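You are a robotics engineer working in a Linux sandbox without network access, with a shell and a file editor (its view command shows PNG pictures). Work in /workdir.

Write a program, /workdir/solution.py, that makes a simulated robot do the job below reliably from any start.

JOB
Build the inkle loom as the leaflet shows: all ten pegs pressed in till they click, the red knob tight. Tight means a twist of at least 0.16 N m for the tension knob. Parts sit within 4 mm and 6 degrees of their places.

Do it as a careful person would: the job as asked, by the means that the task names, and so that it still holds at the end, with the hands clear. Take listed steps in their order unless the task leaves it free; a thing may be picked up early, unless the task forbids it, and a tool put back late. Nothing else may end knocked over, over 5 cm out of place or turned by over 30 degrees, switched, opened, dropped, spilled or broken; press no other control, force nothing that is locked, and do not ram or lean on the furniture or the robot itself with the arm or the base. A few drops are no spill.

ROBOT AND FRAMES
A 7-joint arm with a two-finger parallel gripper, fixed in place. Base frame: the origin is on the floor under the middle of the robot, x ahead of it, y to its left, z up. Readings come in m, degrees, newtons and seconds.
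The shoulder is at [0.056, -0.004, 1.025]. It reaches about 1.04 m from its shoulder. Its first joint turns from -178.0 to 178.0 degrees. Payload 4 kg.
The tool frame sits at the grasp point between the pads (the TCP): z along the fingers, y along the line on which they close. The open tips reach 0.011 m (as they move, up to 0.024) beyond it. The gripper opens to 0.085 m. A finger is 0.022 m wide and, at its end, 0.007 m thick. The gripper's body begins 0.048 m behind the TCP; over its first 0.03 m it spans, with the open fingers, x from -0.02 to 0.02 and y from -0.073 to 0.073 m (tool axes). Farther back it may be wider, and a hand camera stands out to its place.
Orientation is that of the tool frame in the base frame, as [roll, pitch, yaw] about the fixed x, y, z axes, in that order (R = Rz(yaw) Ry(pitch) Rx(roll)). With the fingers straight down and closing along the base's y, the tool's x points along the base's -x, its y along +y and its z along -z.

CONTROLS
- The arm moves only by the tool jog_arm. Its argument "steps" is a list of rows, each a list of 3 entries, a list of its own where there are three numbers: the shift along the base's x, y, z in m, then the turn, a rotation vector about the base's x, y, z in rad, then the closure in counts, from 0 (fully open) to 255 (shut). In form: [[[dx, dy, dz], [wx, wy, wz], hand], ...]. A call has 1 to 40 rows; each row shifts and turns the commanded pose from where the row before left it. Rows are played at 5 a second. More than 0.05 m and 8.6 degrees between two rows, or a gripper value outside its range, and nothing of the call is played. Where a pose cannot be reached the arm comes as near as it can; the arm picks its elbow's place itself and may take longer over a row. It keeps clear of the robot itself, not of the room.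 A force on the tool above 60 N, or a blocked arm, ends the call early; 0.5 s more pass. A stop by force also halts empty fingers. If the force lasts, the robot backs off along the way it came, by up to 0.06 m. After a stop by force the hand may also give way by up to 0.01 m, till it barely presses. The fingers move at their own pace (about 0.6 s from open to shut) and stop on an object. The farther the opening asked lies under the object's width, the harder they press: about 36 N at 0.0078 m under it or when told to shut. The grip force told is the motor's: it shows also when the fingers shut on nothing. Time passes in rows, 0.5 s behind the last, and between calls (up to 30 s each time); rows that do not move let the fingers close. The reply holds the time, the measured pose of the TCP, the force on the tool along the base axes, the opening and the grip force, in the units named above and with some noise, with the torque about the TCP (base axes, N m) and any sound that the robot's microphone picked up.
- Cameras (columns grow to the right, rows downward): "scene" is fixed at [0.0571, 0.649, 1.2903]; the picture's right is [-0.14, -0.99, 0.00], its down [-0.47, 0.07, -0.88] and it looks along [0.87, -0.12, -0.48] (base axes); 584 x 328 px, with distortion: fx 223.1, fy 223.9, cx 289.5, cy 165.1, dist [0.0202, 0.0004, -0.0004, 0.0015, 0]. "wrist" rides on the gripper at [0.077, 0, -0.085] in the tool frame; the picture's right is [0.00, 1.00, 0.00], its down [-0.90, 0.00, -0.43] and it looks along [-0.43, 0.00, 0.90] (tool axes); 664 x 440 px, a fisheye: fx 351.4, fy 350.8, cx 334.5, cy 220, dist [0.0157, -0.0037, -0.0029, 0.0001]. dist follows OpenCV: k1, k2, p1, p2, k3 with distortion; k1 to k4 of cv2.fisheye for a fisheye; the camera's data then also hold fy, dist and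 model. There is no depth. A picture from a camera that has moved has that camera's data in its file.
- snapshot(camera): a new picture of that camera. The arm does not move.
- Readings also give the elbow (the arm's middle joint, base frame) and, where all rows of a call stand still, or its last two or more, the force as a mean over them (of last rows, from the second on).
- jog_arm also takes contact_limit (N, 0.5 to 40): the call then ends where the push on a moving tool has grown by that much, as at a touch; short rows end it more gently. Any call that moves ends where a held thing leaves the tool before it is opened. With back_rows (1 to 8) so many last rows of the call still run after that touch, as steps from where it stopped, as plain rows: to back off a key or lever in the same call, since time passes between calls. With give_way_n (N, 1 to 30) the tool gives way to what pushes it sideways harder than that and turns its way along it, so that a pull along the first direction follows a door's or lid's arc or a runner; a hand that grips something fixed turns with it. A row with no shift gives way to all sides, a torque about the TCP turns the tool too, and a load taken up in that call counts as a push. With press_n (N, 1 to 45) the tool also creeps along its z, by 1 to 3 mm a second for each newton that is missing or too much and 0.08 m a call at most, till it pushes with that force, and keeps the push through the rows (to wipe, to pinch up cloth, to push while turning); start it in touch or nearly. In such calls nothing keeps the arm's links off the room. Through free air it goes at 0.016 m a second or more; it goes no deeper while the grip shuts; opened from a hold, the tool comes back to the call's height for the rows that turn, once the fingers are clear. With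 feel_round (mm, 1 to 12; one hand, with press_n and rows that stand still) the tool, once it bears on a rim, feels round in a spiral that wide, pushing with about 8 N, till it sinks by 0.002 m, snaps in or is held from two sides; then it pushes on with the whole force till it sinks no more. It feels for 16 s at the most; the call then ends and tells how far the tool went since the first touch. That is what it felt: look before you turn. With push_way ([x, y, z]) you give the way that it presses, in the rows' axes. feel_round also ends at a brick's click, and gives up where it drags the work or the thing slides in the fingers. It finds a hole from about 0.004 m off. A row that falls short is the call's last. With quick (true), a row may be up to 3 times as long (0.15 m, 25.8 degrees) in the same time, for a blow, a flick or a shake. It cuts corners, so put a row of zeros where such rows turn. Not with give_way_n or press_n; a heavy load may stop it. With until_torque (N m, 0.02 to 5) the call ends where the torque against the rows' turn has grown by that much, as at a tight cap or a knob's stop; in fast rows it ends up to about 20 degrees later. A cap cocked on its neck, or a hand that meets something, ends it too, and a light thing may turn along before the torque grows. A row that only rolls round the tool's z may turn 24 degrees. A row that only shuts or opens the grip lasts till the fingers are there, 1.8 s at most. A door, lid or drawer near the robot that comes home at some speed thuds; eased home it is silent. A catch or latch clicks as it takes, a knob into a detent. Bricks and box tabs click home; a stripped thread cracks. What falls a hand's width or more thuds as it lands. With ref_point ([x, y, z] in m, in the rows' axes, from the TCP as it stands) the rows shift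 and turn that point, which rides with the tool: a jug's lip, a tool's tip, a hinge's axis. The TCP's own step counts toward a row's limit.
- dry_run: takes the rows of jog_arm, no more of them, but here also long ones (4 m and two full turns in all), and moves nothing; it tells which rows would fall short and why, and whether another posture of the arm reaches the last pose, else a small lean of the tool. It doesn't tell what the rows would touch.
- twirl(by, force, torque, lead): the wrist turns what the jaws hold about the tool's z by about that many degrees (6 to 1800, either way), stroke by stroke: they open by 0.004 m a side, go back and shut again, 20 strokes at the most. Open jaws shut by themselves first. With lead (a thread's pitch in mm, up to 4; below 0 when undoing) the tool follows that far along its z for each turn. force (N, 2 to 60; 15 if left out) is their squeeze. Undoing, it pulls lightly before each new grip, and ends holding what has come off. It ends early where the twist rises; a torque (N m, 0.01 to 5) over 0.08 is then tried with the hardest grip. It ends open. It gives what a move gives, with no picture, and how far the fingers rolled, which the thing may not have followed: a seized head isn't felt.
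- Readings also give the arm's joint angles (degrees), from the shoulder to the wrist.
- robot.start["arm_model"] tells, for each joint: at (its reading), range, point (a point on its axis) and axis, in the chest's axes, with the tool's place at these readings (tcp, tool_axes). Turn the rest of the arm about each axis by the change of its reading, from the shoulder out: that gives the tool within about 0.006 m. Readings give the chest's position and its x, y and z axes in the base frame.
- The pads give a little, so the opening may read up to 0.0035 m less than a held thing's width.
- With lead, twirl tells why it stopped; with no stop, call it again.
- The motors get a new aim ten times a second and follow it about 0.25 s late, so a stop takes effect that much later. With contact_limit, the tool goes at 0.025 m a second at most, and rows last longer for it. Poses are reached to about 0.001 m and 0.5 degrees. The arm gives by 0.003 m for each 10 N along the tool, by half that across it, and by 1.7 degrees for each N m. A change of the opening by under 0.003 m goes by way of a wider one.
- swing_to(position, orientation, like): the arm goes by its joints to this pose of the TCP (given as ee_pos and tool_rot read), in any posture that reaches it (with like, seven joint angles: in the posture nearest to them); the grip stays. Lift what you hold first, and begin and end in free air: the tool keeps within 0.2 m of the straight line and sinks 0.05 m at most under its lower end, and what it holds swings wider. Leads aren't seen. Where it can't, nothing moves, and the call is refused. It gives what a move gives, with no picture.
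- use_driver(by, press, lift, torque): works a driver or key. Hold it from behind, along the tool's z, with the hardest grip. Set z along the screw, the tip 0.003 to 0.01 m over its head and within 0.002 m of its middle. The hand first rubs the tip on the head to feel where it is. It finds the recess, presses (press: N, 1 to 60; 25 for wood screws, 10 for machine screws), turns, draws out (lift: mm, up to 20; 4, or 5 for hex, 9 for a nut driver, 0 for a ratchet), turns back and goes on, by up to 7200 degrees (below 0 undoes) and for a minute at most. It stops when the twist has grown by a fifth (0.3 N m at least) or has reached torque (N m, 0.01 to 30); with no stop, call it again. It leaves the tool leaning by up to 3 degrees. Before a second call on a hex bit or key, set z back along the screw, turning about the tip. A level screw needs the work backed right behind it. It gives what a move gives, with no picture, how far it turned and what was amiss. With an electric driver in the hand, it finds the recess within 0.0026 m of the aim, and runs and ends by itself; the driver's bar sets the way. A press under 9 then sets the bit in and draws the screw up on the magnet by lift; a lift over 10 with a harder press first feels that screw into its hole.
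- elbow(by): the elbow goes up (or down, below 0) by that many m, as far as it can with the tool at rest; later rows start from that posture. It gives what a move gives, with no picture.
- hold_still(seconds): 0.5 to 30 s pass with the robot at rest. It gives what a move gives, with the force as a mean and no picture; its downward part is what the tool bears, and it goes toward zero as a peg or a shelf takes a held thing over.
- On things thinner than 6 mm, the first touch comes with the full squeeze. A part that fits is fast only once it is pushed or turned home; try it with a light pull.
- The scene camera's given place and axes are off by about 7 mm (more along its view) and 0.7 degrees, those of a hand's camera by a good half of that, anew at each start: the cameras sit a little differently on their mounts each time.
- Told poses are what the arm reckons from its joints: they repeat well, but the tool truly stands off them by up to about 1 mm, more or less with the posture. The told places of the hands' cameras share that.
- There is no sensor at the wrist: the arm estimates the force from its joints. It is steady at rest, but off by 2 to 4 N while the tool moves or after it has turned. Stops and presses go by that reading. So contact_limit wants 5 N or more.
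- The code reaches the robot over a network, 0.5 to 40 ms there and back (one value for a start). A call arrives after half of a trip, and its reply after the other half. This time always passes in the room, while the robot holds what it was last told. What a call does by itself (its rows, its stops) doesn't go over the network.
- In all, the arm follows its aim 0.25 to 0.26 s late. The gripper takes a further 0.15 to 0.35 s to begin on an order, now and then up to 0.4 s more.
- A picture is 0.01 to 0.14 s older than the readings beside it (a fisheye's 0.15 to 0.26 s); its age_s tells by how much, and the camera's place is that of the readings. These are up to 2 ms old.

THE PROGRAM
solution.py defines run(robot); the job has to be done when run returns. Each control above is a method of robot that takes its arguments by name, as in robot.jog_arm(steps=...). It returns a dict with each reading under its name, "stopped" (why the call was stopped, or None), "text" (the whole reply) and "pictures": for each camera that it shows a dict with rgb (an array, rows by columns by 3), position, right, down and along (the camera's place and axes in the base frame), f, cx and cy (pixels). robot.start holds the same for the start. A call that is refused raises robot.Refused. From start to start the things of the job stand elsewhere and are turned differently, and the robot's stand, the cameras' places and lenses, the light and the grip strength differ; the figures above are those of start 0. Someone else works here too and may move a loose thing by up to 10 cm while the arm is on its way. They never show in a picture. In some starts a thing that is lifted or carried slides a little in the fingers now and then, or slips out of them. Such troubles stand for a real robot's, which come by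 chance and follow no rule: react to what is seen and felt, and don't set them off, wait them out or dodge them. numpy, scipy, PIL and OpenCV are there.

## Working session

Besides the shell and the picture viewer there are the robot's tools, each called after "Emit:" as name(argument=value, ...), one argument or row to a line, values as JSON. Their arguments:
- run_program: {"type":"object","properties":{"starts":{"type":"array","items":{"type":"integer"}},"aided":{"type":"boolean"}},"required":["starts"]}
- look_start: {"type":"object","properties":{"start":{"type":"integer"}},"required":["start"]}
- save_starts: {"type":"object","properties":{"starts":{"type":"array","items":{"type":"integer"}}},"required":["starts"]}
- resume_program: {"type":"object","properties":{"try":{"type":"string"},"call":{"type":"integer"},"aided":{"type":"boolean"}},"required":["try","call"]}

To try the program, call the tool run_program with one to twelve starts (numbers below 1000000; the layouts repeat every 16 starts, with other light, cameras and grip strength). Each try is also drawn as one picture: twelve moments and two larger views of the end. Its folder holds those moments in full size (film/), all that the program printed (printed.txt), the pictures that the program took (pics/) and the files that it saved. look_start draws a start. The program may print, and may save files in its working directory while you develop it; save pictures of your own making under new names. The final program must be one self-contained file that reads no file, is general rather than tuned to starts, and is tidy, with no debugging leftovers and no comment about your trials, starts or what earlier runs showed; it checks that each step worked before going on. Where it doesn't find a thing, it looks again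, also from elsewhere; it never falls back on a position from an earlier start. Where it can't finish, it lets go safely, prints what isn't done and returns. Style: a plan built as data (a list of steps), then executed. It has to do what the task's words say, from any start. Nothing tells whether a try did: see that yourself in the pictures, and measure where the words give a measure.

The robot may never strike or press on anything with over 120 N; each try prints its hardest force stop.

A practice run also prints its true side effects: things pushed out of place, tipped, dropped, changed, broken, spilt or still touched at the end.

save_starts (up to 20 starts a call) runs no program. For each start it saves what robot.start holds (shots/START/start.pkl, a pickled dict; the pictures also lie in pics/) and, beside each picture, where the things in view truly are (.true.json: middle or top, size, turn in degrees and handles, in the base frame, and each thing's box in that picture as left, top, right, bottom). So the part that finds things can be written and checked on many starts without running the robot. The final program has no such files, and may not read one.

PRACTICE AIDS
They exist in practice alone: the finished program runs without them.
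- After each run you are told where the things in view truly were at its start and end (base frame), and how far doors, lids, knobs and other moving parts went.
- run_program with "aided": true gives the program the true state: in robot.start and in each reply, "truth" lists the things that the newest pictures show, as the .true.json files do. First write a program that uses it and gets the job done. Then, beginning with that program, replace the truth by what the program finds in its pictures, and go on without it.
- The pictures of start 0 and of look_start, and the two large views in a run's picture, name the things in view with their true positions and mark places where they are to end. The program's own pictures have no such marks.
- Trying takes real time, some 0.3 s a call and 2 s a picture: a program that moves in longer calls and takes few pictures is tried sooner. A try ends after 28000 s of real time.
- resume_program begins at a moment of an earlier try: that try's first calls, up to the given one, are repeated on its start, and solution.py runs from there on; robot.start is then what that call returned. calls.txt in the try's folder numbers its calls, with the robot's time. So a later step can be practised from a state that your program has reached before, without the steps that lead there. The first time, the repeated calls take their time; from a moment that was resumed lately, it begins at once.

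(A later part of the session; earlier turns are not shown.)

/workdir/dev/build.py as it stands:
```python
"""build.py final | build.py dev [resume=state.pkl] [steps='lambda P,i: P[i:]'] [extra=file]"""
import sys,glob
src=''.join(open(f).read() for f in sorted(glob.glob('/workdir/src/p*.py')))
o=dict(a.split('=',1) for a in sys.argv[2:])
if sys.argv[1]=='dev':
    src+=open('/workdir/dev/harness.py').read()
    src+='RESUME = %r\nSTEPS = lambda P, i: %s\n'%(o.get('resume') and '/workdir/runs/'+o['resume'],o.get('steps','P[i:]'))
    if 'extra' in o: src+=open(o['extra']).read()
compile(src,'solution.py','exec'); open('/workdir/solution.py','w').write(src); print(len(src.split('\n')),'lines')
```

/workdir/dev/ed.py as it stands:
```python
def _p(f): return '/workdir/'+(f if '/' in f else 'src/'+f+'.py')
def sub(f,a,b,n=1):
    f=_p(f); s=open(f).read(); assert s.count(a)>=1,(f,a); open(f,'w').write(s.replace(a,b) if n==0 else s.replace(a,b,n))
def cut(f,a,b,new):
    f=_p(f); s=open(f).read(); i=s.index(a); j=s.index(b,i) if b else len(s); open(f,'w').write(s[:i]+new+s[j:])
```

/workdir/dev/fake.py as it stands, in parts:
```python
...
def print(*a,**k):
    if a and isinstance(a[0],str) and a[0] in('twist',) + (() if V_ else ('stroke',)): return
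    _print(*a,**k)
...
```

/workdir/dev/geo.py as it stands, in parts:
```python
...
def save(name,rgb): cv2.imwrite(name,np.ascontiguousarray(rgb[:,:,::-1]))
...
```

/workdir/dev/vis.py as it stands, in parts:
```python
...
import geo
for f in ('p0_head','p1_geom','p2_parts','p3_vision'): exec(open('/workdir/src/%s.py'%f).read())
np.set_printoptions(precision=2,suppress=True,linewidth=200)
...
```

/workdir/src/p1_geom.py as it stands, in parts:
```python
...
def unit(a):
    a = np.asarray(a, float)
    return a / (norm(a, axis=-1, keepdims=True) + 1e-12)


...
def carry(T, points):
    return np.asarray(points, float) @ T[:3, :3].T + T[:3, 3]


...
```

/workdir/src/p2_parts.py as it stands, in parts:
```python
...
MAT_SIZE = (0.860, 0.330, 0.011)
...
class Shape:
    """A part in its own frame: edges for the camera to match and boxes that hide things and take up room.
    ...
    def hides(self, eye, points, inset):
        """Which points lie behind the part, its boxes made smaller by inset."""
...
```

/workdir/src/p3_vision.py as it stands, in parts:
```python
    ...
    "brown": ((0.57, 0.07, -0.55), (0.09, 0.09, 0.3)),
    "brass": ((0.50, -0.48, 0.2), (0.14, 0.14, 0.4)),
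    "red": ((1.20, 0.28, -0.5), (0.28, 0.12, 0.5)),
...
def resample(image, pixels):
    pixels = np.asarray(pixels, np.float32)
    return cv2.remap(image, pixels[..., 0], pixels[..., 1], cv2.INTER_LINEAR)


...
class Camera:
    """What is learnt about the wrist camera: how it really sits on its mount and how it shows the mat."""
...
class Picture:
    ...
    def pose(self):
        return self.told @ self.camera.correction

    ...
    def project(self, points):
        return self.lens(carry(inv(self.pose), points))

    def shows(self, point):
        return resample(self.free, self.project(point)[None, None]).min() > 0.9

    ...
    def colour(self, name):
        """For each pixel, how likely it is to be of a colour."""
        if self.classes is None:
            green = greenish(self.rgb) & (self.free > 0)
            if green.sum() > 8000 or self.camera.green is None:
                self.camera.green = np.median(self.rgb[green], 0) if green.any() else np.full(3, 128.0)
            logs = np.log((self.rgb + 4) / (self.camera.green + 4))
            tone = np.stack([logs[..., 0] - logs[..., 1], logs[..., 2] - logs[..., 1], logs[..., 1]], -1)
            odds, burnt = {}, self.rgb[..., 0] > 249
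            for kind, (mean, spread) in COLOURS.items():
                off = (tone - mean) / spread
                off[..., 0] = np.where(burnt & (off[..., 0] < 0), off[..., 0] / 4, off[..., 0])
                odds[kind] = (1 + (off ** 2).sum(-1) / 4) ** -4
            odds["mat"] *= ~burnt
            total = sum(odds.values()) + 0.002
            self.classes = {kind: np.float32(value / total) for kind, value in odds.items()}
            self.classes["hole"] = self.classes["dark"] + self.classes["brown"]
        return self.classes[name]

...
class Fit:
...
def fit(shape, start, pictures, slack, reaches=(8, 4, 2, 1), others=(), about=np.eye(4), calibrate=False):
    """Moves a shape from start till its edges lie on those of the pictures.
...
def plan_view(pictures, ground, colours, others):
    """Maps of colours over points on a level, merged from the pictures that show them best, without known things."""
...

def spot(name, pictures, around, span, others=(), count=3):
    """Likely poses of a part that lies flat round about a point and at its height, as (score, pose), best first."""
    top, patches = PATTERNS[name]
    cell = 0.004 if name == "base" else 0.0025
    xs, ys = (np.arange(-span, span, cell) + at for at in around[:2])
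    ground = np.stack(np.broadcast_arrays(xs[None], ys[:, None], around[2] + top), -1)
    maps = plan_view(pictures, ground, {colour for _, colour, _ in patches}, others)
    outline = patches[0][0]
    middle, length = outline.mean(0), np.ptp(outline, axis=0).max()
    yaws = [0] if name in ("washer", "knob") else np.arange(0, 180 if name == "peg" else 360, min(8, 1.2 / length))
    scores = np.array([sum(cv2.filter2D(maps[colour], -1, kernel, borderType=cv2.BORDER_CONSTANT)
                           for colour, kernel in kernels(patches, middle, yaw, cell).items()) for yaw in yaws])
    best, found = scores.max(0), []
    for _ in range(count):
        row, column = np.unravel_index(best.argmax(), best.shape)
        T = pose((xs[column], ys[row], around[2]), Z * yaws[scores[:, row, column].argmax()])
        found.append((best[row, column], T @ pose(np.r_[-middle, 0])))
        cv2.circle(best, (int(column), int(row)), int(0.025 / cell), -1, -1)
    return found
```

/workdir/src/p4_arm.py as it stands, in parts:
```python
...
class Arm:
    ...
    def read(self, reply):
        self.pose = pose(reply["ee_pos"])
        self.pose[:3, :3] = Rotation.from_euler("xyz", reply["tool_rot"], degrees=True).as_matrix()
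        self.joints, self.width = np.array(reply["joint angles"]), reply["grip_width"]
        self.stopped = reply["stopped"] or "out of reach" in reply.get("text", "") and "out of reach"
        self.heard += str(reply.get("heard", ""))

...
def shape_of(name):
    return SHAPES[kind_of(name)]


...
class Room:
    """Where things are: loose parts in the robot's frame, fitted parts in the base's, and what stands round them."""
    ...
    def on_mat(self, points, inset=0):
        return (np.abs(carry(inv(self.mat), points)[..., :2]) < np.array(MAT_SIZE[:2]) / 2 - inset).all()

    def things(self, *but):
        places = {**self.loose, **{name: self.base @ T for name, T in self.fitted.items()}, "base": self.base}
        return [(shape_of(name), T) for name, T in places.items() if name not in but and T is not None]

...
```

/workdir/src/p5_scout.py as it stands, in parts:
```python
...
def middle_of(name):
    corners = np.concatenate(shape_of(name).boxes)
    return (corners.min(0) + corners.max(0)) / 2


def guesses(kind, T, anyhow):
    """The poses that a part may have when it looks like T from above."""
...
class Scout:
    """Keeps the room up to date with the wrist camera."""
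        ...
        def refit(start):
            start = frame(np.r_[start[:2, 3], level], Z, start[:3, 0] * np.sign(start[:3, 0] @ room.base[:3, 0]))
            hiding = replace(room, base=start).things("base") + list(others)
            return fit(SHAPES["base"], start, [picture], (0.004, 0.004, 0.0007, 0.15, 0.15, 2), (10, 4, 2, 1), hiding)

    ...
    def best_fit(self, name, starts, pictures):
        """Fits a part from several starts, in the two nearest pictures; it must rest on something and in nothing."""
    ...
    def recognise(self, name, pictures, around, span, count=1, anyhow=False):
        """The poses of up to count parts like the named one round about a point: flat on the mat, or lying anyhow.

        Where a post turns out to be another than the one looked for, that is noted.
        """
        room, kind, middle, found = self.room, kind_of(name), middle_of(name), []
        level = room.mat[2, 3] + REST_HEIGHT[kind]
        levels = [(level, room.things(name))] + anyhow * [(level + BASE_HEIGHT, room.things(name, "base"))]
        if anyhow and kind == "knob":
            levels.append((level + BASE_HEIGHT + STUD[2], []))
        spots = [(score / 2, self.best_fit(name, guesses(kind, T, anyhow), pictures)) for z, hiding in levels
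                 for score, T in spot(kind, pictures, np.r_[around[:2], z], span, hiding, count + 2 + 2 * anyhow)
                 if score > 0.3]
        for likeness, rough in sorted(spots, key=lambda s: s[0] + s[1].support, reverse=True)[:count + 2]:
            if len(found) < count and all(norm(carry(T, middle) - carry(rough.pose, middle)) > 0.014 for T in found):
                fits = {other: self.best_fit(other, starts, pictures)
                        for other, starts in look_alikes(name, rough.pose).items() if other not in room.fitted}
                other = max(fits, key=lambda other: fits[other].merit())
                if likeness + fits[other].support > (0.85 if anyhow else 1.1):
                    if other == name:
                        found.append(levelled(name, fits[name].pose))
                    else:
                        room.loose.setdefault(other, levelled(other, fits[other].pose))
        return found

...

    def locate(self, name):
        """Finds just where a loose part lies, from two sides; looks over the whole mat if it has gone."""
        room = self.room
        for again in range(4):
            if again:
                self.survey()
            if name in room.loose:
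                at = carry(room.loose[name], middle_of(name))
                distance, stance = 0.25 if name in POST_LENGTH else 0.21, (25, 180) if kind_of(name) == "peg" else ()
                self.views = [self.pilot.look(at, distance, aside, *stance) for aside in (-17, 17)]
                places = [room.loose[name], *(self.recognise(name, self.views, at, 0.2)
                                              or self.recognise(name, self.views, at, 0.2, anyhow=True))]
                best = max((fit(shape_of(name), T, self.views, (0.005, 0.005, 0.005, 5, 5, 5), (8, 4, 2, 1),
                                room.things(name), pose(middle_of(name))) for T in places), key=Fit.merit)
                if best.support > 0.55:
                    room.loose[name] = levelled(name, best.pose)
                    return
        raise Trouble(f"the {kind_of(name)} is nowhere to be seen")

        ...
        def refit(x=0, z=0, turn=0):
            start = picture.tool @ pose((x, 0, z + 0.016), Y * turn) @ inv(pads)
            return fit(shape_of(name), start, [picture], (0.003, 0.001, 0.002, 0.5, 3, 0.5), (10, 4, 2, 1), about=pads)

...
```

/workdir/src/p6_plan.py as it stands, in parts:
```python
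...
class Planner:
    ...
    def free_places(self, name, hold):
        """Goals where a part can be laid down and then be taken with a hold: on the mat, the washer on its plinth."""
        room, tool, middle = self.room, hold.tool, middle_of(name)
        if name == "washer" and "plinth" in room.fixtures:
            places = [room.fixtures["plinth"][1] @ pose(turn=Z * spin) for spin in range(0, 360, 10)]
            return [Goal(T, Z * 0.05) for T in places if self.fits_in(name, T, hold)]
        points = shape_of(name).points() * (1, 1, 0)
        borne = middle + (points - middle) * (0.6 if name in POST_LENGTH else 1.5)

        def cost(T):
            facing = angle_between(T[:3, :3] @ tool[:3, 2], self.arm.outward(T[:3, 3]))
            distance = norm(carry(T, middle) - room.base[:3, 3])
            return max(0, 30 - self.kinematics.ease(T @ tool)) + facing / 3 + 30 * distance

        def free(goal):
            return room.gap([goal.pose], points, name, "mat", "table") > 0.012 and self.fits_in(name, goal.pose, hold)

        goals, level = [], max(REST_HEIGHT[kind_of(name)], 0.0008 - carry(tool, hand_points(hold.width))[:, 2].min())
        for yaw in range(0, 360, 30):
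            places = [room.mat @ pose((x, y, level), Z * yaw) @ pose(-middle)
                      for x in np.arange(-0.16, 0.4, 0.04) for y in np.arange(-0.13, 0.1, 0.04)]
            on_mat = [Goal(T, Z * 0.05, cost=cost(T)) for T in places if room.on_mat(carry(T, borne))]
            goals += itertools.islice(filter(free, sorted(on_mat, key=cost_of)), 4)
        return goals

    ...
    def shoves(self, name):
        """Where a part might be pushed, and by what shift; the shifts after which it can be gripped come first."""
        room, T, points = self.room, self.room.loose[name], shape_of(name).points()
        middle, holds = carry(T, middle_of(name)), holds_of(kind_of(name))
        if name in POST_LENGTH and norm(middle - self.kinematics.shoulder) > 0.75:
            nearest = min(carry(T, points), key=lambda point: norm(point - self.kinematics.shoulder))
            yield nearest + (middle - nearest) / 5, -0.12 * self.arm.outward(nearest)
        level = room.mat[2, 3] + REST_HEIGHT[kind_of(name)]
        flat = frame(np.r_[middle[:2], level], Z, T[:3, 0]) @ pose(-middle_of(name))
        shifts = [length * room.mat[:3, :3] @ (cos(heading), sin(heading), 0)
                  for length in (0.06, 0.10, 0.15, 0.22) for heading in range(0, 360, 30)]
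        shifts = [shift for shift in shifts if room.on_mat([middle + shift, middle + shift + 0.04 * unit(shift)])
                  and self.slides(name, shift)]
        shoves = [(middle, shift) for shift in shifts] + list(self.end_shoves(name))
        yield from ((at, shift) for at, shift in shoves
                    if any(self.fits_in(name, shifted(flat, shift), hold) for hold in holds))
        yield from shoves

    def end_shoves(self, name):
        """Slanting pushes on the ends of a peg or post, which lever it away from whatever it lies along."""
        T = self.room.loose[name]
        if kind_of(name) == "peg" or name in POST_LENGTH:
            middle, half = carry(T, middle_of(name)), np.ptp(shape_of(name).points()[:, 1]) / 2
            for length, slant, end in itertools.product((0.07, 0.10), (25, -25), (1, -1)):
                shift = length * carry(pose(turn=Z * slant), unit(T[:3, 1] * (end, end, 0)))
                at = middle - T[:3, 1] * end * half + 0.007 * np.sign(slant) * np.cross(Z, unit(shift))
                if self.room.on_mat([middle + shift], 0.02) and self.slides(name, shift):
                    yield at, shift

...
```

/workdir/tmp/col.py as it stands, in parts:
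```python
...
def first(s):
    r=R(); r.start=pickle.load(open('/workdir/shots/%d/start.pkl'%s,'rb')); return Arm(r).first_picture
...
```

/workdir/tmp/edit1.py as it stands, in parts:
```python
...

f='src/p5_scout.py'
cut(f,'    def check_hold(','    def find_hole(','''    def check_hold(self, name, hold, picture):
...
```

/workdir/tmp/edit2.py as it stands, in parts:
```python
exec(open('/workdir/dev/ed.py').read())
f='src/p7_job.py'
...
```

View /workdir/tmp/m.png

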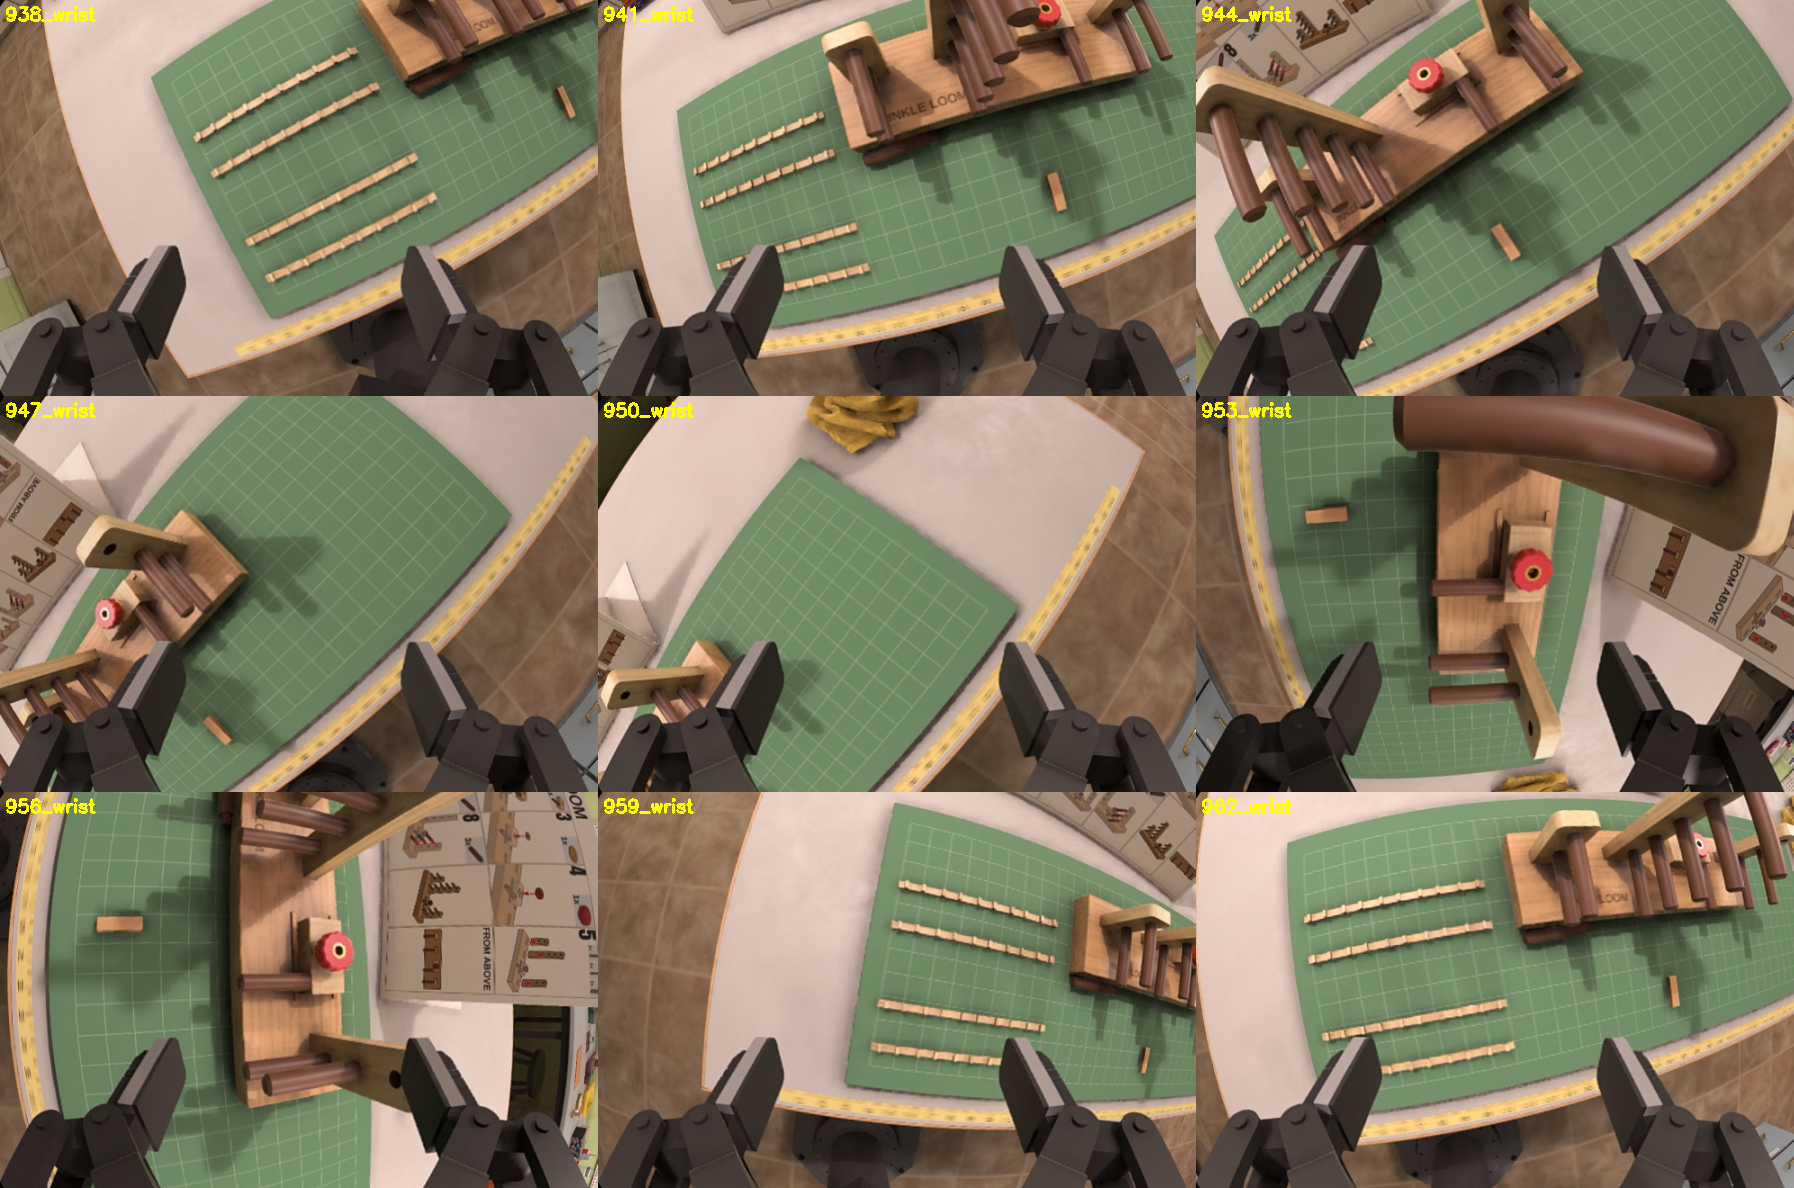

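```bash
cd /workdir && cat dev/replay.py; cat > tmp/pw.py <<'EOF'
import sys,glob,json,pickle,time,os
for f in sorted(glob.glob('/workdir/src/p*.py')): exec(compile(open(f).read(),f,'exec'))
from PIL import Image
np.set_printoptions(precision=2,suppress=True,linewidth=200)
def load(run,state):
    tr=pickle.load(open(f'/workdir/runs/{run}/trace.pkl','rb')); st=pickle.load(open('/workdir/runs/'+state,'rb'))
    files=sorted(glob.glob(f'/workdir/runs/{run}/pics/*_wrist.png'),key=lambda f:int(os.path.basename(f).split('_')[0]))[1:]
    cam=Camera(); cam.correction=st['correction']; cam.green=st['green']; P={}
    for e,f in zip([e for e in tr if e[0]=='pic'],files):
        d=json.load(open(f[:-4]+'.json')); d['rgb']=np.array(Image.open(f).convert('RGB')); P[e[1]]=Picture(d,e[2],e[3],cam); P[e[1]].truth=e[4]
    room=Room(st['base'],st['mat'],{},dict(st['fitted']))
    for k,(boxes,T) in st['fixtures'].items():
        sh=Shape(1); sh.boxes=boxes; room.fixtures[k]=sh,T
    s=Scout.__new__(Scout); s.room=room
    return s,P,tr
if __name__=='__main__':
    s,P,tr=load('060_start310','060_start310/state_1032.pkl'); room=s.room; room.loose={}
    c=np.array([0.569,0.263,0.758]); pts=c+np.linspace(-0.03,0.02,6)[:,None]*room.base[:3,0]+Z*0.004
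    for i in (1,2,8,9,16,17,24,25):
        p=P[i]; px=p.project(pts)[None]; p.colour('brown'); rgb=resample(p.rgb,px)[0]
        logs=np.log((rgb+4)/(p.camera.green+4)); tone=np.c_[logs[:,0]-logs[:,1],logs[:,2]-logs[:,1],logs[:,1]]
        print(i,'rgb',rgb.mean(0),'tone',tone.mean(0),{k:round(float(resample(p.colour(k),px).mean()),2) for k in ('brown','dark','red','mat')})
    pics=[P[i] for i in range(1,6)]; level=room.mat[2,3]+0.007
    for sc,T in spot('peg',pics,np.r_[room.mat[:2,3],level],0.58,room.things(),8): print(round(sc,2),carry(inv(room.base)@T,middle_of('peg'))*1000)
    xs=np.arange(-0.3,0.3,0.001); ys=np.arange(0.15,-0.25,-0.001)
    g=carry(room.base,np.stack(np.broadcast_arrays(xs[None],ys[:,None],-0.025),-1))
    m=plan_view(pics,g,['brown','dark','red'],room.things())
    g2=g+Z*0.034; m2=plan_view(pics,g2,['brown','dark','red'],room.things('base'))
    Image.fromarray(np.uint8(np.hstack([np.dstack([k['red'],k['brown'],k['dark']]) for k in (m,m2)])*255)).save('/workdir/tmp/m.png')
EOF
python3 tmp/pw.py
```

```text
"""exec me: replays fits of a dev run. R=Run('017_start13'); R.pic(id); R.refit(index); R.show(index)"""
import sys,glob,json,pickle,os
sys.path.insert(0,'/workdir/dev'); import geo
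for f in sorted(glob.glob('/workdir/src/p*.py')): exec(compile(open(f).read(),f,'exec'))
np.set_printoptions(precision=2,suppress=True,linewidth=200)
U=np.array([1,-1,0])/2**.5; V=np.array([1,1,0])/2**.5
uvz=lambda x: np.array([x@U,x@V,x[2]])
def overlay(p,items,k=2,crop=None,reach=1,others=()):
    im=cv2.resize(p.rgb.clip(0,255).astype(np.uint8),None,fx=k,fy=k,interpolation=cv2.INTER_CUBIC)
    e=cv2.resize(p.free,None,fx=k,fy=k,interpolation=cv2.INTER_NEAREST); im[cv2.Canny((e*255).astype(np.uint8),50,100)>0]=(0,120,255)
    allp=[np.zeros((0,2))]
    for shape,T in items:
        pts,n,px,w=p.match(shape,T,reach,others); pr=p.project(carry(T,pts)); allp.append(pr)
        for a,b,ww in zip(pr,px,w):
            ok=np.linalg.norm(a-b)<1.2 and ww>0.1
            cv2.circle(im,tuple(np.round(((a+0.5)*k-0.5)*8).astype(int)),8,(0,255,255) if ok else (255,0,255),-1,cv2.LINE_AA,3)
    if crop:
        P=np.vstack(allp); c=(P.min(0)+P.max(0))/2*k if len(P) else np.array([332,220])*k
        im=cv2.getRectSubPix(im,crop,tuple(map(float,c)))
    return im
class Run:
    def __init__(s,name):
        s.dir=sorted(glob.glob('/workdir/runs/'+name+'*'))[-1]; s.trace=pickle.load(open(s.dir+'/trace.pkl','rb')); s.cam=Camera(); s.cache={}
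        s.meta={e[1]:e for e in s.trace if e[0]=='pic'}
        s.files=sorted(glob.glob(s.dir+'/pics/*_wrist.png'),key=lambda f:int(os.path.basename(f).split('_')[0]))
        P=np.array([json.load(open(f[:-3]+'json'))['position'] for f in s.files]); F=s.files; s.files={}
        M=carry(inv(s.meta[1][2]),P); M=M[norm(M-(0.077,0,-0.085),axis=1).argmin()]
        for i,e in sorted(s.meta.items()):
            d=norm(P-carry(e[2],M),axis=1); d2=d+1e-5*np.abs(np.arange(len(F))-i); s.files[i-1]=F[d2.argmin()] if d[d2.argmin()]<0.003 else None
    def pic(s,i):
        if i not in s.cache:
            e=s.meta[i]; s.cache[i]=Picture(geo.load_pic(s.files[i-1]),e[2],e[3],s.cam); s.cache[i].truth=e[4]
        return s.cache[i]
    def args(s,i):
        _,who,kind,start,ids,slack,reaches,others,about,cal,corr,res,sup=s.trace[i]; s.cam.correction=corr.copy()
        return dict(shape=SHAPES[kind],start=start,pictures=[s.pic(j) for j in ids],slack=slack,reaches=reaches,others=[(SHAPES[k],T) for k,T in others],about=about,calibrate=cal)
    def refit(s,i,**kw): return fit(**{**s.args(i),**kw})
    def show(s,i,k=2,crop=(660,500),again=False,**kw):
        T=s.refit(i,**kw).pose if again else s.trace[i][-2]; a=s.args(i)
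        return [overlay(p,[(a['shape'],T)],k,crop,1,a['others']) for p in a['pictures']]
1 rgb [51.07 31.41 22.03] tone [ 0.64 -0.02 -1.35] {'brown': 0.08, 'dark': 0.9, 'red': 0.01, 'mat': 0.0}
2 rgb [57.45 36.98 28.41] tone [ 0.61  0.03 -1.25] {'brown': 0.28, 'dark': 0.68, 'red': 0.03, 'mat': 0.0}
8 rgb [67.88 44.44 34.46] tone [ 0.59  0.04 -1.1 ] {'brown': 0.48, 'dark': 0.49, 'red': 0.02, 'mat': 0.0}
9 rgb [60.29 38.29 28.71] tone [ 0.61  0.03 -1.25] {'brown': 0.17, 'dark': 0.8, 'red': 0.02, 'mat': 0.0}
16 rgb [51.5  33.6  26.42] tone [ 0.58  0.09 -1.17] {'brown': 0.29, 'dark': 0.67, 'red': 0.03, 'mat': 0.0}
17 rgb [60.23 40.05 31.36] tone [ 0.57  0.06 -1.12] {'brown': 0.37, 'dark': 0.59, 'red': 0.03, 'mat': 0.0}
24 rgb [66.46 44.73 35.06] tone [ 0.57  0.05 -1.07] {'brown': 0.48, 'dark': 0.49, 'red': 0.02, 'mat': 0.0}
25 rgb [71.7  46.57 35.01] tone [ 0.6   0.02 -1.1 ] {'brown': 0.45, 'dark': 0.52, 'red': 0.02, 'mat': 0.0}
0.63 [-473.42 -280.79  -27.13]
0.6 [ 364.55 -416.79  -27.19]
0.59 [  67.44 -277.59  -27.16]
0.56 [ 248.12 -394.31  -27.18]
0.55 [-406.33 -276.46  -27.13]
0.54 [-416.68 -301.54  -27.13]
0.54 [-454.26 -265.03  -27.13]
0.52 [ 259.52 -367.06  -27.18]
```

View /workdir/tmp/m.png

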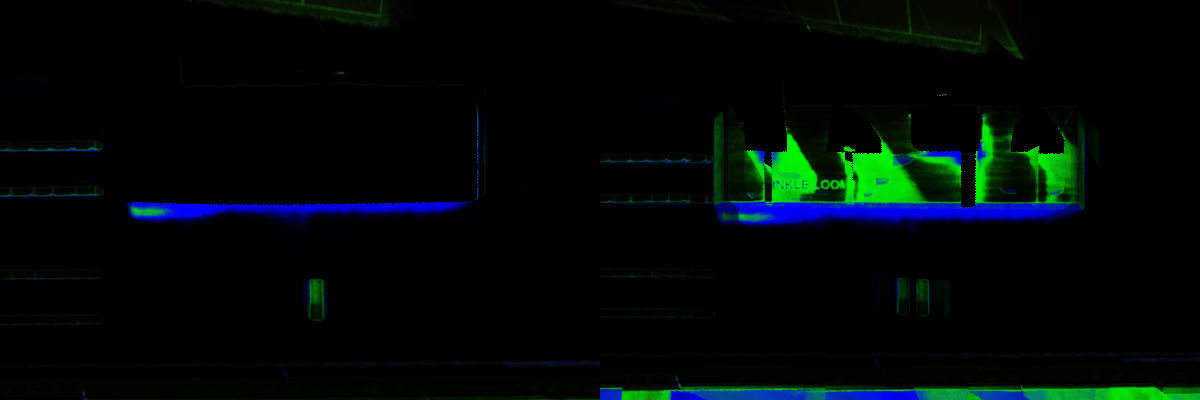

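```bash
cd /workdir && cat > tmp/e.py <<'EOF'
exec(open('dev/ed.py').read())
sub('p3_vision', '''    "brass": ((0.50''', '''    "shaded": ((0.60, 0.04, -1.2), (0.07, 0.08, 0.3)),
    "brass": ((0.50''')
sub('p3_vision', '''            self.classes["hole"] =''', '''            self.classes["brown"] += self.classes["shaded"]
            self.classes["hole"] =''')
sub('p5_scout', '''        spots = [(score / 2, self.best_fit(name, guesses(kind, T, anyhow), pictures)) for z, hiding in levels
                 for score, T in spot(kind, pictures, np.r_[around[:2], z], span, hiding, count + 2 + 2 * anyhow)
                 if score > 0.3]
''', '''        spots = []
        for z, hiding in levels:
            likely = [(score, T) for score, T in spot(kind, pictures, np.r_[around[:2], z], span, hiding, count + 30)
                      if score > 0.3 and (anyhow or kind != "peg" or room.on_mat(carry(T, middle), 0.008))]
            spots += [(score / 2, self.best_fit(name, guesses(kind, T, anyhow), pictures))
                      for score, T in likely[:count + 2 + 2 * anyhow]]
''')
EOF
python3 tmp/e.py; cat > tmp/pw2.py <<'EOF'
exec(open('/workdir/tmp/pw.py').read().split("if __name__")[0])
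s,P,tr=load('060_start310','060_start310/state_1032.pkl'); room=s.room; room.loose={}
level=room.mat[2,3]+0.007; rel=lambda T: carry(inv(room.base)@T,middle_of('peg'))*1000
def tones(T,pics):
    out=[]
    for p in pics:
        eye=p.pose[:3,3]; row=[]
        for dx,ys in ((0,np.linspace(-0.062,-0.005,8)),(-0.014,np.linspace(-0.062,-0.005,8)),(0.014,np.linspace(-0.062,-0.005,8)),(0,np.linspace(-0.09,-0.078,4)),(0,np.linspace(0.018,0.03,4))):
            ax=carry(T,np.c_[0*ys,ys,0*ys]); pts=ax+dx*unit(np.cross(T[:3,1],ax.mean(0)-eye)); px=p.project(pts)[None]
            ok=resample(p.free,px)[0]>0.9
            for o,pl in room.things(): ok&=~o.hides(carry(inv(pl),eye),carry(inv(pl),pts),-0.001)
            row.append('%.2f/%3.0f'%(resample(p.colour('brown'),px)[0][ok].mean(),resample(p.rgb,px)[0][ok].mean()) if ok.any() else '   -    ')
        out.append(' '.join(row))
    return ' | '.join(out)
for ids in ((1,2,3,4,5),(8,9,10,11,12),(16,17,18,19,20),(24,25,26,27,28),(32,33,34,35,36)):
    pics=[P[i] for i in ids]; print(ids,[rel(T) for T in s.recognise('peg 0',pics,room.mat[:3,3],0.58)])
    if ids[0]>10: continue
    for z,h in ((level,room.things()),(level+0.034,room.things('base'))):
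      for sc,T in spot('peg',pics,np.r_[room.mat[:2,3],z],0.58,h,5):
        f=s.best_fit('peg 0',guesses('peg',T,True),pics); at=carry(T,middle_of('peg'))
        near=sorted(pics,key=lambda p: norm(p.pose[:3,3]-at)+(not p.shows(at)))[:2]
        print('  %.2f'%sc,rel(T).round(),'sup %.2f n%d'%(f.support,f.count),rel(f.pose).round(),tones(f.pose,near))
EOF
python3 tmp/pw2.py
```

```text
(1, 2, 3, 4, 5) []
  0.63 [-473. -281.  -27.] sup 0.35 n62 [-476. -282.  -20.] 0.90/ 85 0.80/ 92    -        -     0.00/186 |    -        -        -        -        -    
  0.60 [  67. -278.  -27.] sup 0.39 n173 [  71. -261.  -30.] 0.71/ 96 0.00/176 0.73/ 94 0.82/ 93    -     | 0.62/ 56 0.01/172 0.52/ 49 0.75/ 78 0.34/ 47
  0.60 [ 365. -417.  -27.] sup 0.52 n102 [ 362. -428.   -9.] 0.58/ 82 0.90/ 90 0.00/115 0.44/ 78    -     |    -        -        -        -        -    
  0.56 [ 248. -394.  -27.] sup 0.17 n114 [ 250. -403.  -19.] 0.92/ 84    -     0.77/ 99 0.72/101 0.28/ 75 |    -        -        -        -        -    
  0.55 [-406. -276.  -27.] sup 0.39 n159 [-409. -260.  -32.] 0.54/105 0.01/184 0.86/ 81 0.02/ 41 0.01/188 | 0.71/ 99 0.00/187    -     0.82/ 94    -    
  0.72 [ 84. -11.   7.] sup 0.81 n96 [73. -1.  6.]    -     0.47/ 40 0.62/109 0.00/121 0.00/ 18 |    -     0.05/172 0.89/ 76 0.00/116 0.10/ 32
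  0.70 [-16.  -8.   7.] sup 0.49 n140 [-20.  -9.  11.] 0.76/ 46 0.69/111    -     0.07/152 0.07/ 42 | 0.69/101 0.80/101 0.51/107    -     0.39/ 46
  0.61 [-22. -44.   7.] sup 0.51 n204 [-22. -44.   7.] 0.83/ 92 0.69/ 90 0.01/ 27 0.09/150 0.07/154 | 0.84/ 95 0.88/ 95 0.07/ 40 0.03/160 0.66/ 91
  0.61 [-449. -263.    7.] sup 0.00 n1000 [-449. -263.    7.] 0.80/ 91 0.65/106    -        -     0.00/186 |    -        -        -        -        -    
  0.59 [-399. -280.    7.] sup 0.00 n1000 [-399. -280.    7.] 0.73/ 88 0.84/ 75    -     0.01/ 32    -     |    -        -        -        -        -    
(8, 9, 10, 11, 12) []
  0.67 [-202.  219.  -27.] sup 0.83 n138 [-205.  218.  -25.] 0.63/102 0.01/155 0.38/117 0.22/127 0.02/149 |    -        -        -        -        -    
  0.66 [-774.  -79.  -27.] sup 0.49 n81 [-774.  -75.  -22.] 0.83/ 95 0.67/103 0.76/ 96 0.73/ 99    -     |    -        -        -        -        -    
  0.63 [ 452. -388.  -27.] sup 0.58 n276 [ 445. -396.  -25.] 0.14/ 80 0.61/108 0.01/117 0.70/ 75 0.01/ 83 | 0.65/ 96 0.75/114 0.19/127 0.88/104 0.09/ 91
  0.60 [-487. -278.  -27.] sup 0.62 n139 [-479. -287.  -26.] 0.55/ 55 0.84/ 84 0.01/ 40 0.01/189 0.73/ 65 |    -        -        -        -        -    
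  0.60 [ -26. -313.  -27.] sup 0.34 n127 [ -27. -305.  -27.] 0.77/103 0.74/ 85 0.64/110    -     0.86/ 95 |    -        -        -        -        -    
  0.68 [84. -7.  7.] sup 0.68 n106 [ 78. -11.   2.] 0.74/ 67    -     0.27/144 0.16/141 0.00/ 60 |    -        -     0.37/136 0.00/124 0.00/ 43
  0.66 [  16. -255.    7.] sup 0.00 n1000 [  16. -255.    7.] 0.84/100 0.74/110    -        -     0.02/192 | 0.60/ 97 0.13/161 0.71/ 89    -     0.02/172
  0.66 [-16.  -5.   7.] sup 0.52 n107 [-17.   1.  18.]    -     0.52/130 0.27/140    -     0.52/116 | 0.65/105 0.32/135 0.70/110    -        -    
  0.61 [ 500. -347.    7.] sup 0.00 n1000 [ 500. -347.    7.] 0.89/ 91 0.84/ 93 0.22/ 85 0.79/104 0.03/ 85 | 0.88/104 0.79/111 0.80/107 0.81/107 0.82/106
  0.60 [ -40. -288.    7.] sup 0.00 n1000 [ -40. -288.    7.] 0.76/104 0.72/ 89 0.71/107    -        -     |    -        -        -        -        -    
(16, 17, 18, 19, 20) []
(24, 25, 26, 27, 28) [array([-129.59,  -57.72,  -29.38])]
(32, 33, 34, 35, 36) [array([-128.98,  -58.26,  -27.35])]
```

```bash
cd /workdir && cat > tmp/pw3.py <<'EOF'
exec(open('/workdir/tmp/pw.py').read().split("if __name__")[0])
s,P,tr=load('060_start310','060_start310/state_1032.pkl'); room=s.room; room.loose={}
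level=room.mat[2,3]+0.007; rel=lambda T: carry(inv(room.base)@T,middle_of('peg'))*1000; rows=[]
for ids in ((1,2,3,4,5),(8,9,10,11,12),(16,17,18,19,20),(24,25,26,27,28),(32,33,34,35,36)):
    pics=[P[i] for i in ids]
    L=[(sc,T) for sc,T in spot('peg',pics,np.r_[room.mat[:2,3],level],0.58,room.things(),31)]
    print(ids,'last %.2f'%L[-1][0],[(round(float(sc),2),rel(T).round()) for sc,T in L if room.on_mat(carry(T,middle_of('peg')),0.008)])
    sc,T=spot('peg',pics,np.r_[0.569,0.263,level],0.08,room.things(),1)[0]; f=s.best_fit('peg 0',guesses('peg',T,False),pics)
    print('   real %.2f'%sc,rel(T),'sup %.2f n%d'%(f.support,f.count),rel(f.pose))
    xs=np.arange(-0.2,0.2,0.0005); ys=np.arange(-0.03,-0.09,-0.0005)
    g=carry(room.base,np.stack(np.broadcast_arrays(xs[None],ys[:,None],-0.025),-1))
    m=plan_view(pics,g,['brown','dark','red'],room.things()); rows.append(np.dstack([m['red'],m['brown'],m['dark']]))
Image.fromarray(np.uint8(np.vstack(rows)*255)).save('/workdir/tmp/m.png')
EOF
python3 tmp/pw3.py
```

```text
(1, 2, 3, 4, 5) last 0.43 []
   real 0.43 [-129.62  -59.    -27.15] sup 0.81 n215 [-129.44  -58.14  -28.69]
(8, 9, 10, 11, 12) last 0.44 [(0.49, array([-126.,  -57.,  -27.]))]
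   real 0.48 [-126.09  -58.96  -27.15] sup 0.80 n230 [-128.29  -58.39  -28.32]
(16, 17, 18, 19, 20) last 0.45 [(0.56, array([-128.,  -59.,  -27.]))]
   real 0.56 [-126.09  -58.96  -27.15] sup 0.78 n276 [-128.88  -59.67  -22.6 ]
(24, 25, 26, 27, 28) last 0.41 [(0.45, array([-126.,  -57.,  -27.]))]
   real 0.45 [-127.88  -57.21  -27.15] sup 0.96 n107 [-129.59  -57.72  -29.42]
(32, 33, 34, 35, 36) last 0.43 [(0.49, array([-128.,  -59.,  -27.]))]
   real 0.49 [-126.09  -58.96  -27.15] sup 0.80 n224 [-129.06  -58.39  -27.26]
```

View /workdir/tmp/m.png

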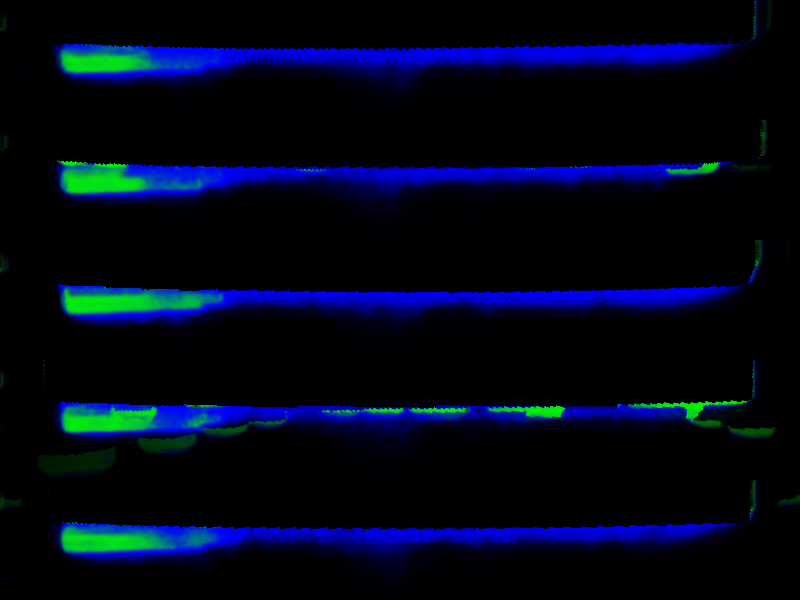

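```bash
cd /workdir && cat > tmp/e.py <<'EOF'
exec(open('dev/ed.py').read())
sub('p3_vision', '''((0.60, 0.04, -1.2), (0.07, 0.08, 0.3))''', '''((0.60, 0.04, -1.45), (0.09, 0.09, 0.4))''')
sub('p3_vision', '''def spot(name, pictures, around, span, others=(), count=3):
    """Likely poses of a part that lies flat round about a point and at its height, as (score, pose), best first."""
''', '''def spot(name, pictures, around, span, others=(), count=3, allowed=lambda places: True):
    """Likely poses of a part that lies flat round about a point and at its height, as (score, pose), best first."""
''')
sub('p3_vision', '''    best, found = scores.max(0), []
''', '''    best, found = scores.max(0) * allowed(ground), []
''')
sub('p4_arm', '''        return (np.abs(carry(inv(self.mat), points)[..., :2]) < np.array(MAT_SIZE[:2]) / 2 - inset).all()
''', '''        return (np.abs(carry(inv(self.mat), points)[..., :2]) < np.array(MAT_SIZE[:2]) / 2 - inset).all(-1)
''')
sub('p6_plan', "room.on_mat(carry(T, borne))]", "room.on_mat(carry(T, borne)).all()]")
sub('p6_plan', '''        shifts = [shift for shift in shifts if room.on_mat([middle + shift, middle + shift + 0.04 * unit(shift)])
''', '''        shifts = [shift for shift in shifts if all(room.on_mat([middle + shift, middle + shift + 0.04 * unit(shift)]))
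''')
sub('p6_plan', "self.room.on_mat([middle + shift], 0.02)", "self.room.on_mat(middle + shift, 0.02)")
cut('p5_scout', '''        spots = []
        for z, hiding in levels:''', '''        for likeness, rough in sorted''', '''        allowed = (lambda places: room.on_mat(places, 0.008)) if kind == "peg" and not anyhow else (lambda places: True)
        spots = [(score / 2, self.best_fit(name, guesses(kind, T, anyhow), pictures)) for z, hiding in levels
                 for score, T in spot(kind, pictures, np.r_[around[:2], z], span, hiding, count + 2 + 2 * anyhow, allowed)
                 if score > 0.3]
''')
sub('p5_scout', "(0.85 if anyhow else 1.1)", '(0.85 if anyhow else 0.92 if kind == "peg" else 1.1)')
EOF
cat dev/ed.py; python3 tmp/e.py; grep -n "on_mat" src/*.py; sed -n '/def recognise/,/return found/p' src/p5_scout.py; python3 tmp/pw3.py;  python3 tmp/pw2.py | grep '^('
```

```text
def _p(f): return '/workdir/'+(f if '/' in f else 'src/'+f+'.py')
def sub(f,a,b,n=1):
    f=_p(f); s=open(f).read(); assert s.count(a)>=1,(f,a); open(f,'w').write(s.replace(a,b) if n==0 else s.replace(a,b,n))
def cut(f,a,b,new):
    f=_p(f); s=open(f).read(); i=s.index(a); j=s.index(b,i) if b else len(s); open(f,'w').write(s[:i]+new+s[j:])
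src/p4_arm.py:123:    def on_mat(self, points, inset=0):
src/p4_arm.py:158:        return len(path) + 2 * sum(not self.room.on_mat(T[:3, 3], 0.05) for T in path)
src/p5_scout.py:142:        allowed = (lambda places: room.on_mat(places, 0.008)) if kind == "peg" and not anyhow else (lambda places: True)
src/p6_plan.py:166:            on_mat = [Goal(T, Z * 0.05, cost=cost(T)) for T in places if room.on_mat(carry(T, borne)).all()]
src/p6_plan.py:167:            goals += itertools.islice(filter(free, sorted(on_mat, key=cost_of)), 4)
src/p6_plan.py:187:        shifts = [shift for shift in shifts if all(room.on_mat([middle + shift, middle + shift + 0.04 * unit(shift)]))
src/p6_plan.py:202:                if self.room.on_mat(middle + shift, 0.02) and self.slides(name, shift):
    def recognise(self, name, pictures, around, span, count=1, anyhow=False):
        """The poses of up to count parts like the named one round about a point: flat on the mat, or lying anyhow.

        Where a post turns out to be another than the one looked for, that is noted.
        """
        room, kind, middle, found = self.room, kind_of(name), middle_of(name), []
        level = room.mat[2, 3] + REST_HEIGHT[kind]
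        levels = [(level, room.things(name))] + anyhow * [(level + BASE_HEIGHT, room.things(name, "base"))]
        if anyhow and kind == "knob":
            levels.append((level + BASE_HEIGHT + STUD[2], []))
        allowed = (lambda places: room.on_mat(places, 0.008)) if kind == "peg" and not anyhow else (lambda places: True)
        spots = [(score / 2, self.best_fit(name, guesses(kind, T, anyhow), pictures)) for z, hiding in levels
                 for score, T in spot(kind, pictures, np.r_[around[:2], z], span, hiding, count + 2 + 2 * anyhow, allowed)
                 if score > 0.3]
        for likeness, rough in sorted(spots, key=lambda s: s[0] + s[1].support, reverse=True)[:count + 2]:
            if len(found) < count and all(norm(carry(T, middle) - carry(rough.pose, middle)) > 0.014 for T in found):
                fits = {other: self.best_fit(other, starts, pictures)
                        for other, starts in look_alikes(name, rough.pose).items() if other not in room.fitted}
                other = max(fits, key=lambda other: fits[other].merit())
                if likeness + fits[other].support > (0.85 if anyhow else 0.92 if kind == "peg" else 1.1):
                    if other == name:
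                        found.append(levelled(name, fits[name].pose))
                    else:
                        room.loose.setdefault(other, levelled(other, fits[other].pose))
        return found
(1, 2, 3, 4, 5) last 0.44 [(0.5, array([-128.,  -59.,  -27.]))]
   real 0.50 [-129.62  -59.    -27.15] sup 0.81 n215 [-129.44  -58.14  -28.69]
(8, 9, 10, 11, 12) last 0.44 [(0.55, array([-126.,  -57.,  -27.]))]
   real 0.54 [-126.09  -58.96  -27.15] sup 0.80 n230 [-128.29  -58.39  -28.32]
(16, 17, 18, 19, 20) last 0.45 [(0.61, array([-128.,  -59.,  -27.]))]
   real 0.62 [-126.09  -58.96  -27.15] sup 0.78 n276 [-128.88  -59.67  -22.6 ]
(24, 25, 26, 27, 28) last 0.41 [(0.51, array([-126.,  -57.,  -27.]))]
   real 0.52 [-127.88  -57.21  -27.15] sup 0.96 n107 [-129.59  -57.72  -29.42]
(32, 33, 34, 35, 36) last 0.43 [(0.56, array([-126.,  -57.,  -27.]))]
   real 0.56 [-129.62  -59.    -27.15] sup 0.79 n226 [-129.09  -58.4   -27.14]
(1, 2, 3, 4, 5) [array([-128.73,  -58.11,  -27.84])]
(8, 9, 10, 11, 12) [array([-128.3 ,  -58.41,  -28.34])]
(16, 17, 18, 19, 20) [array([-128.67,  -59.37,  -24.31])]
(24, 25, 26, 27, 28) [array([-129.59,  -57.72,  -29.38])]
(32, 33, 34, 35, 36) [array([-128.96,  -58.27,  -27.35])]
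```

```bash
cd /workdir && cat > tmp/e.py <<'EOF'
exec(open('dev/ed.py').read())
cut('p5_scout', '''        allowed = (lambda places''', '''        for likeness, rough in sorted''', '''        least, tries = (0.85, count + 4) if anyhow else (0.92 if kind == "peg" else 1.1, count + 2)

        def allowed(places):
            """Off the mat many a dark edge looks like a peg."""
            return anyhow or kind != "peg" or room.on_mat(places, 0.008)

        spots = [(score / 2, self.best_fit(name, guesses(kind, T, anyhow), pictures)) for z, hiding in levels
                 for score, T in spot(kind, pictures, np.r_[around[:2], z], span, hiding, tries, allowed)
                 if score > 0.3]
''')
sub('p5_scout', '(0.85 if anyhow else 0.92 if kind == "peg" else 1.1):', 'least:')
cut('p5_scout', '''                places = [room.loose[name], *(self''', '''                if best.support > 0.55:''', '''                best = self.refit(name, room.loose[name])
                places = self.recognise(name, self.views, at, 0.2) or [
                    T for T in self.recognise(name, self.views, at, 0.2, anyhow=True)
                    if best.support < 0.7 or norm(carry(T, middle_of(name)) - at) < 0.06]
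                best = max([best] + [self.refit(name, T) for T in places], key=Fit.merit)
''')
sub('p5_scout', '''    def locate(self, name):''', '''    def refit(self, name, T):
        return fit(shape_of(name), T, self.views, (0.005, 0.005, 0.005, 5, 5, 5), (8, 4, 2, 1),
                   self.room.things(name), pose(middle_of(name)))

    def locate(self, name):''')
EOF
python3 tmp/e.py; awk 'length>120 {print FILENAME": "FNR}' src/p*.py; python3 dev/build.py dev resume=059_start310/state_873.pkl 'steps=P[19:]'
```

```text
1934 lines
```

Emit:
resume_program(
  try="058_start310",
  call=873,
  aided=true,
)

```text
start 310: the program ran to its end; ended at 2874 s after 343 calls; force stops 0; side effects: none; picture: runs/061_start310/film.png
truly, at the start (base frame, m): short post middle [0.813, -0.046, 0.758], turned -135.0 degrees; tall post middle [0.93, -0.184, 0.758], turned -9.0 degrees; medium post middle [0.929, 0.05, 0.758], turned 65.0 degrees; tension block middle [0.638, 0.016, 0.762], turned -50.0 degrees; brass washer middle [0.605, 0.096, 0.76], turned -45.0 degrees; warp peg middle [0.329, 0.386, 0.763], turned -45.0 degrees; warp peg middle [0.359, 0.356, 0.763], turned -45.0 degrees; warp peg middle [0.388, 0.326, 0.763], turned -45.0 degrees; warp peg middle [0.418, 0.297, 0.763], turned -45.0 degrees; warp peg middle [0.448, 0.267, 0.763], turned -45.0 degrees; warp peg middle [0.421, 0.478, 0.763], turned -45.0 degrees; warp peg middle [0.451, 0.448, 0.763], turned -45.0 degrees; warp peg middle [0.48, 0.418, 0.763], turned -45.0 degrees; warp peg middle [0.51, 0.389, 0.763], turned -45.0 degrees; warp peg middle [0.54, 0.359, 0.763], turned -45.0 degrees; tension knob middle [0.75, 0.029, 0.759], turned 106.0 degrees
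truly, at the end (base frame, m): short post middle [0.62, 0.321, 0.816], turned -46.0 degrees; tall post middle [0.679, 0.259, 0.876], turned -46.0 degrees; medium post middle [0.809, 0.128, 0.836], turned -46.0 degrees; tension block middle [0.727, 0.171, 0.796], turned -46.0 degrees; warp peg middle [0.781, 0.101, 0.854], turned -46.0 degrees; warp peg middle [0.65, 0.231, 0.973], turned -46.0 degrees; warp peg middle [0.651, 0.232, 0.933], turned -45.0 degrees; warp peg middle [0.652, 0.233, 0.854], turned -46.0 degrees; warp peg middle [0.653, 0.233, 0.813], turned -45.0 degrees; warp peg middle [0.782, 0.101, 0.814], turned -46.0 degrees; warp peg middle [0.569, 0.263, 0.758], turned 47.0 degrees; warp peg middle [0.651, 0.232, 0.894], turned -46.0 degrees; warp peg middle [0.592, 0.294, 0.853], turned -46.0 degrees; warp peg middle [0.592, 0.294, 0.813], turned -46.0 degrees; tension knob middle [0.747, 0.193, 0.817], turned 13.0 degrees; loom base middle [0.701, 0.211, 0.784], turned -46.0 degrees
TROUBLE c949 p17 the peg cannot be taken the right way round
TROUBLE c1015 p30 the peg cannot be taken the right way round
TROUBLE c1081 p43 the peg cannot be taken the right way round
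TROUBLE c1147 p56 the peg cannot be taken the right way round
TROUBLE c1213 p69 the peg cannot be taken the right way round
Not done: press peg 3 into the medium post; take the hand clear
END t 2874.2 calls 1216 pics 70 cpu 606
```

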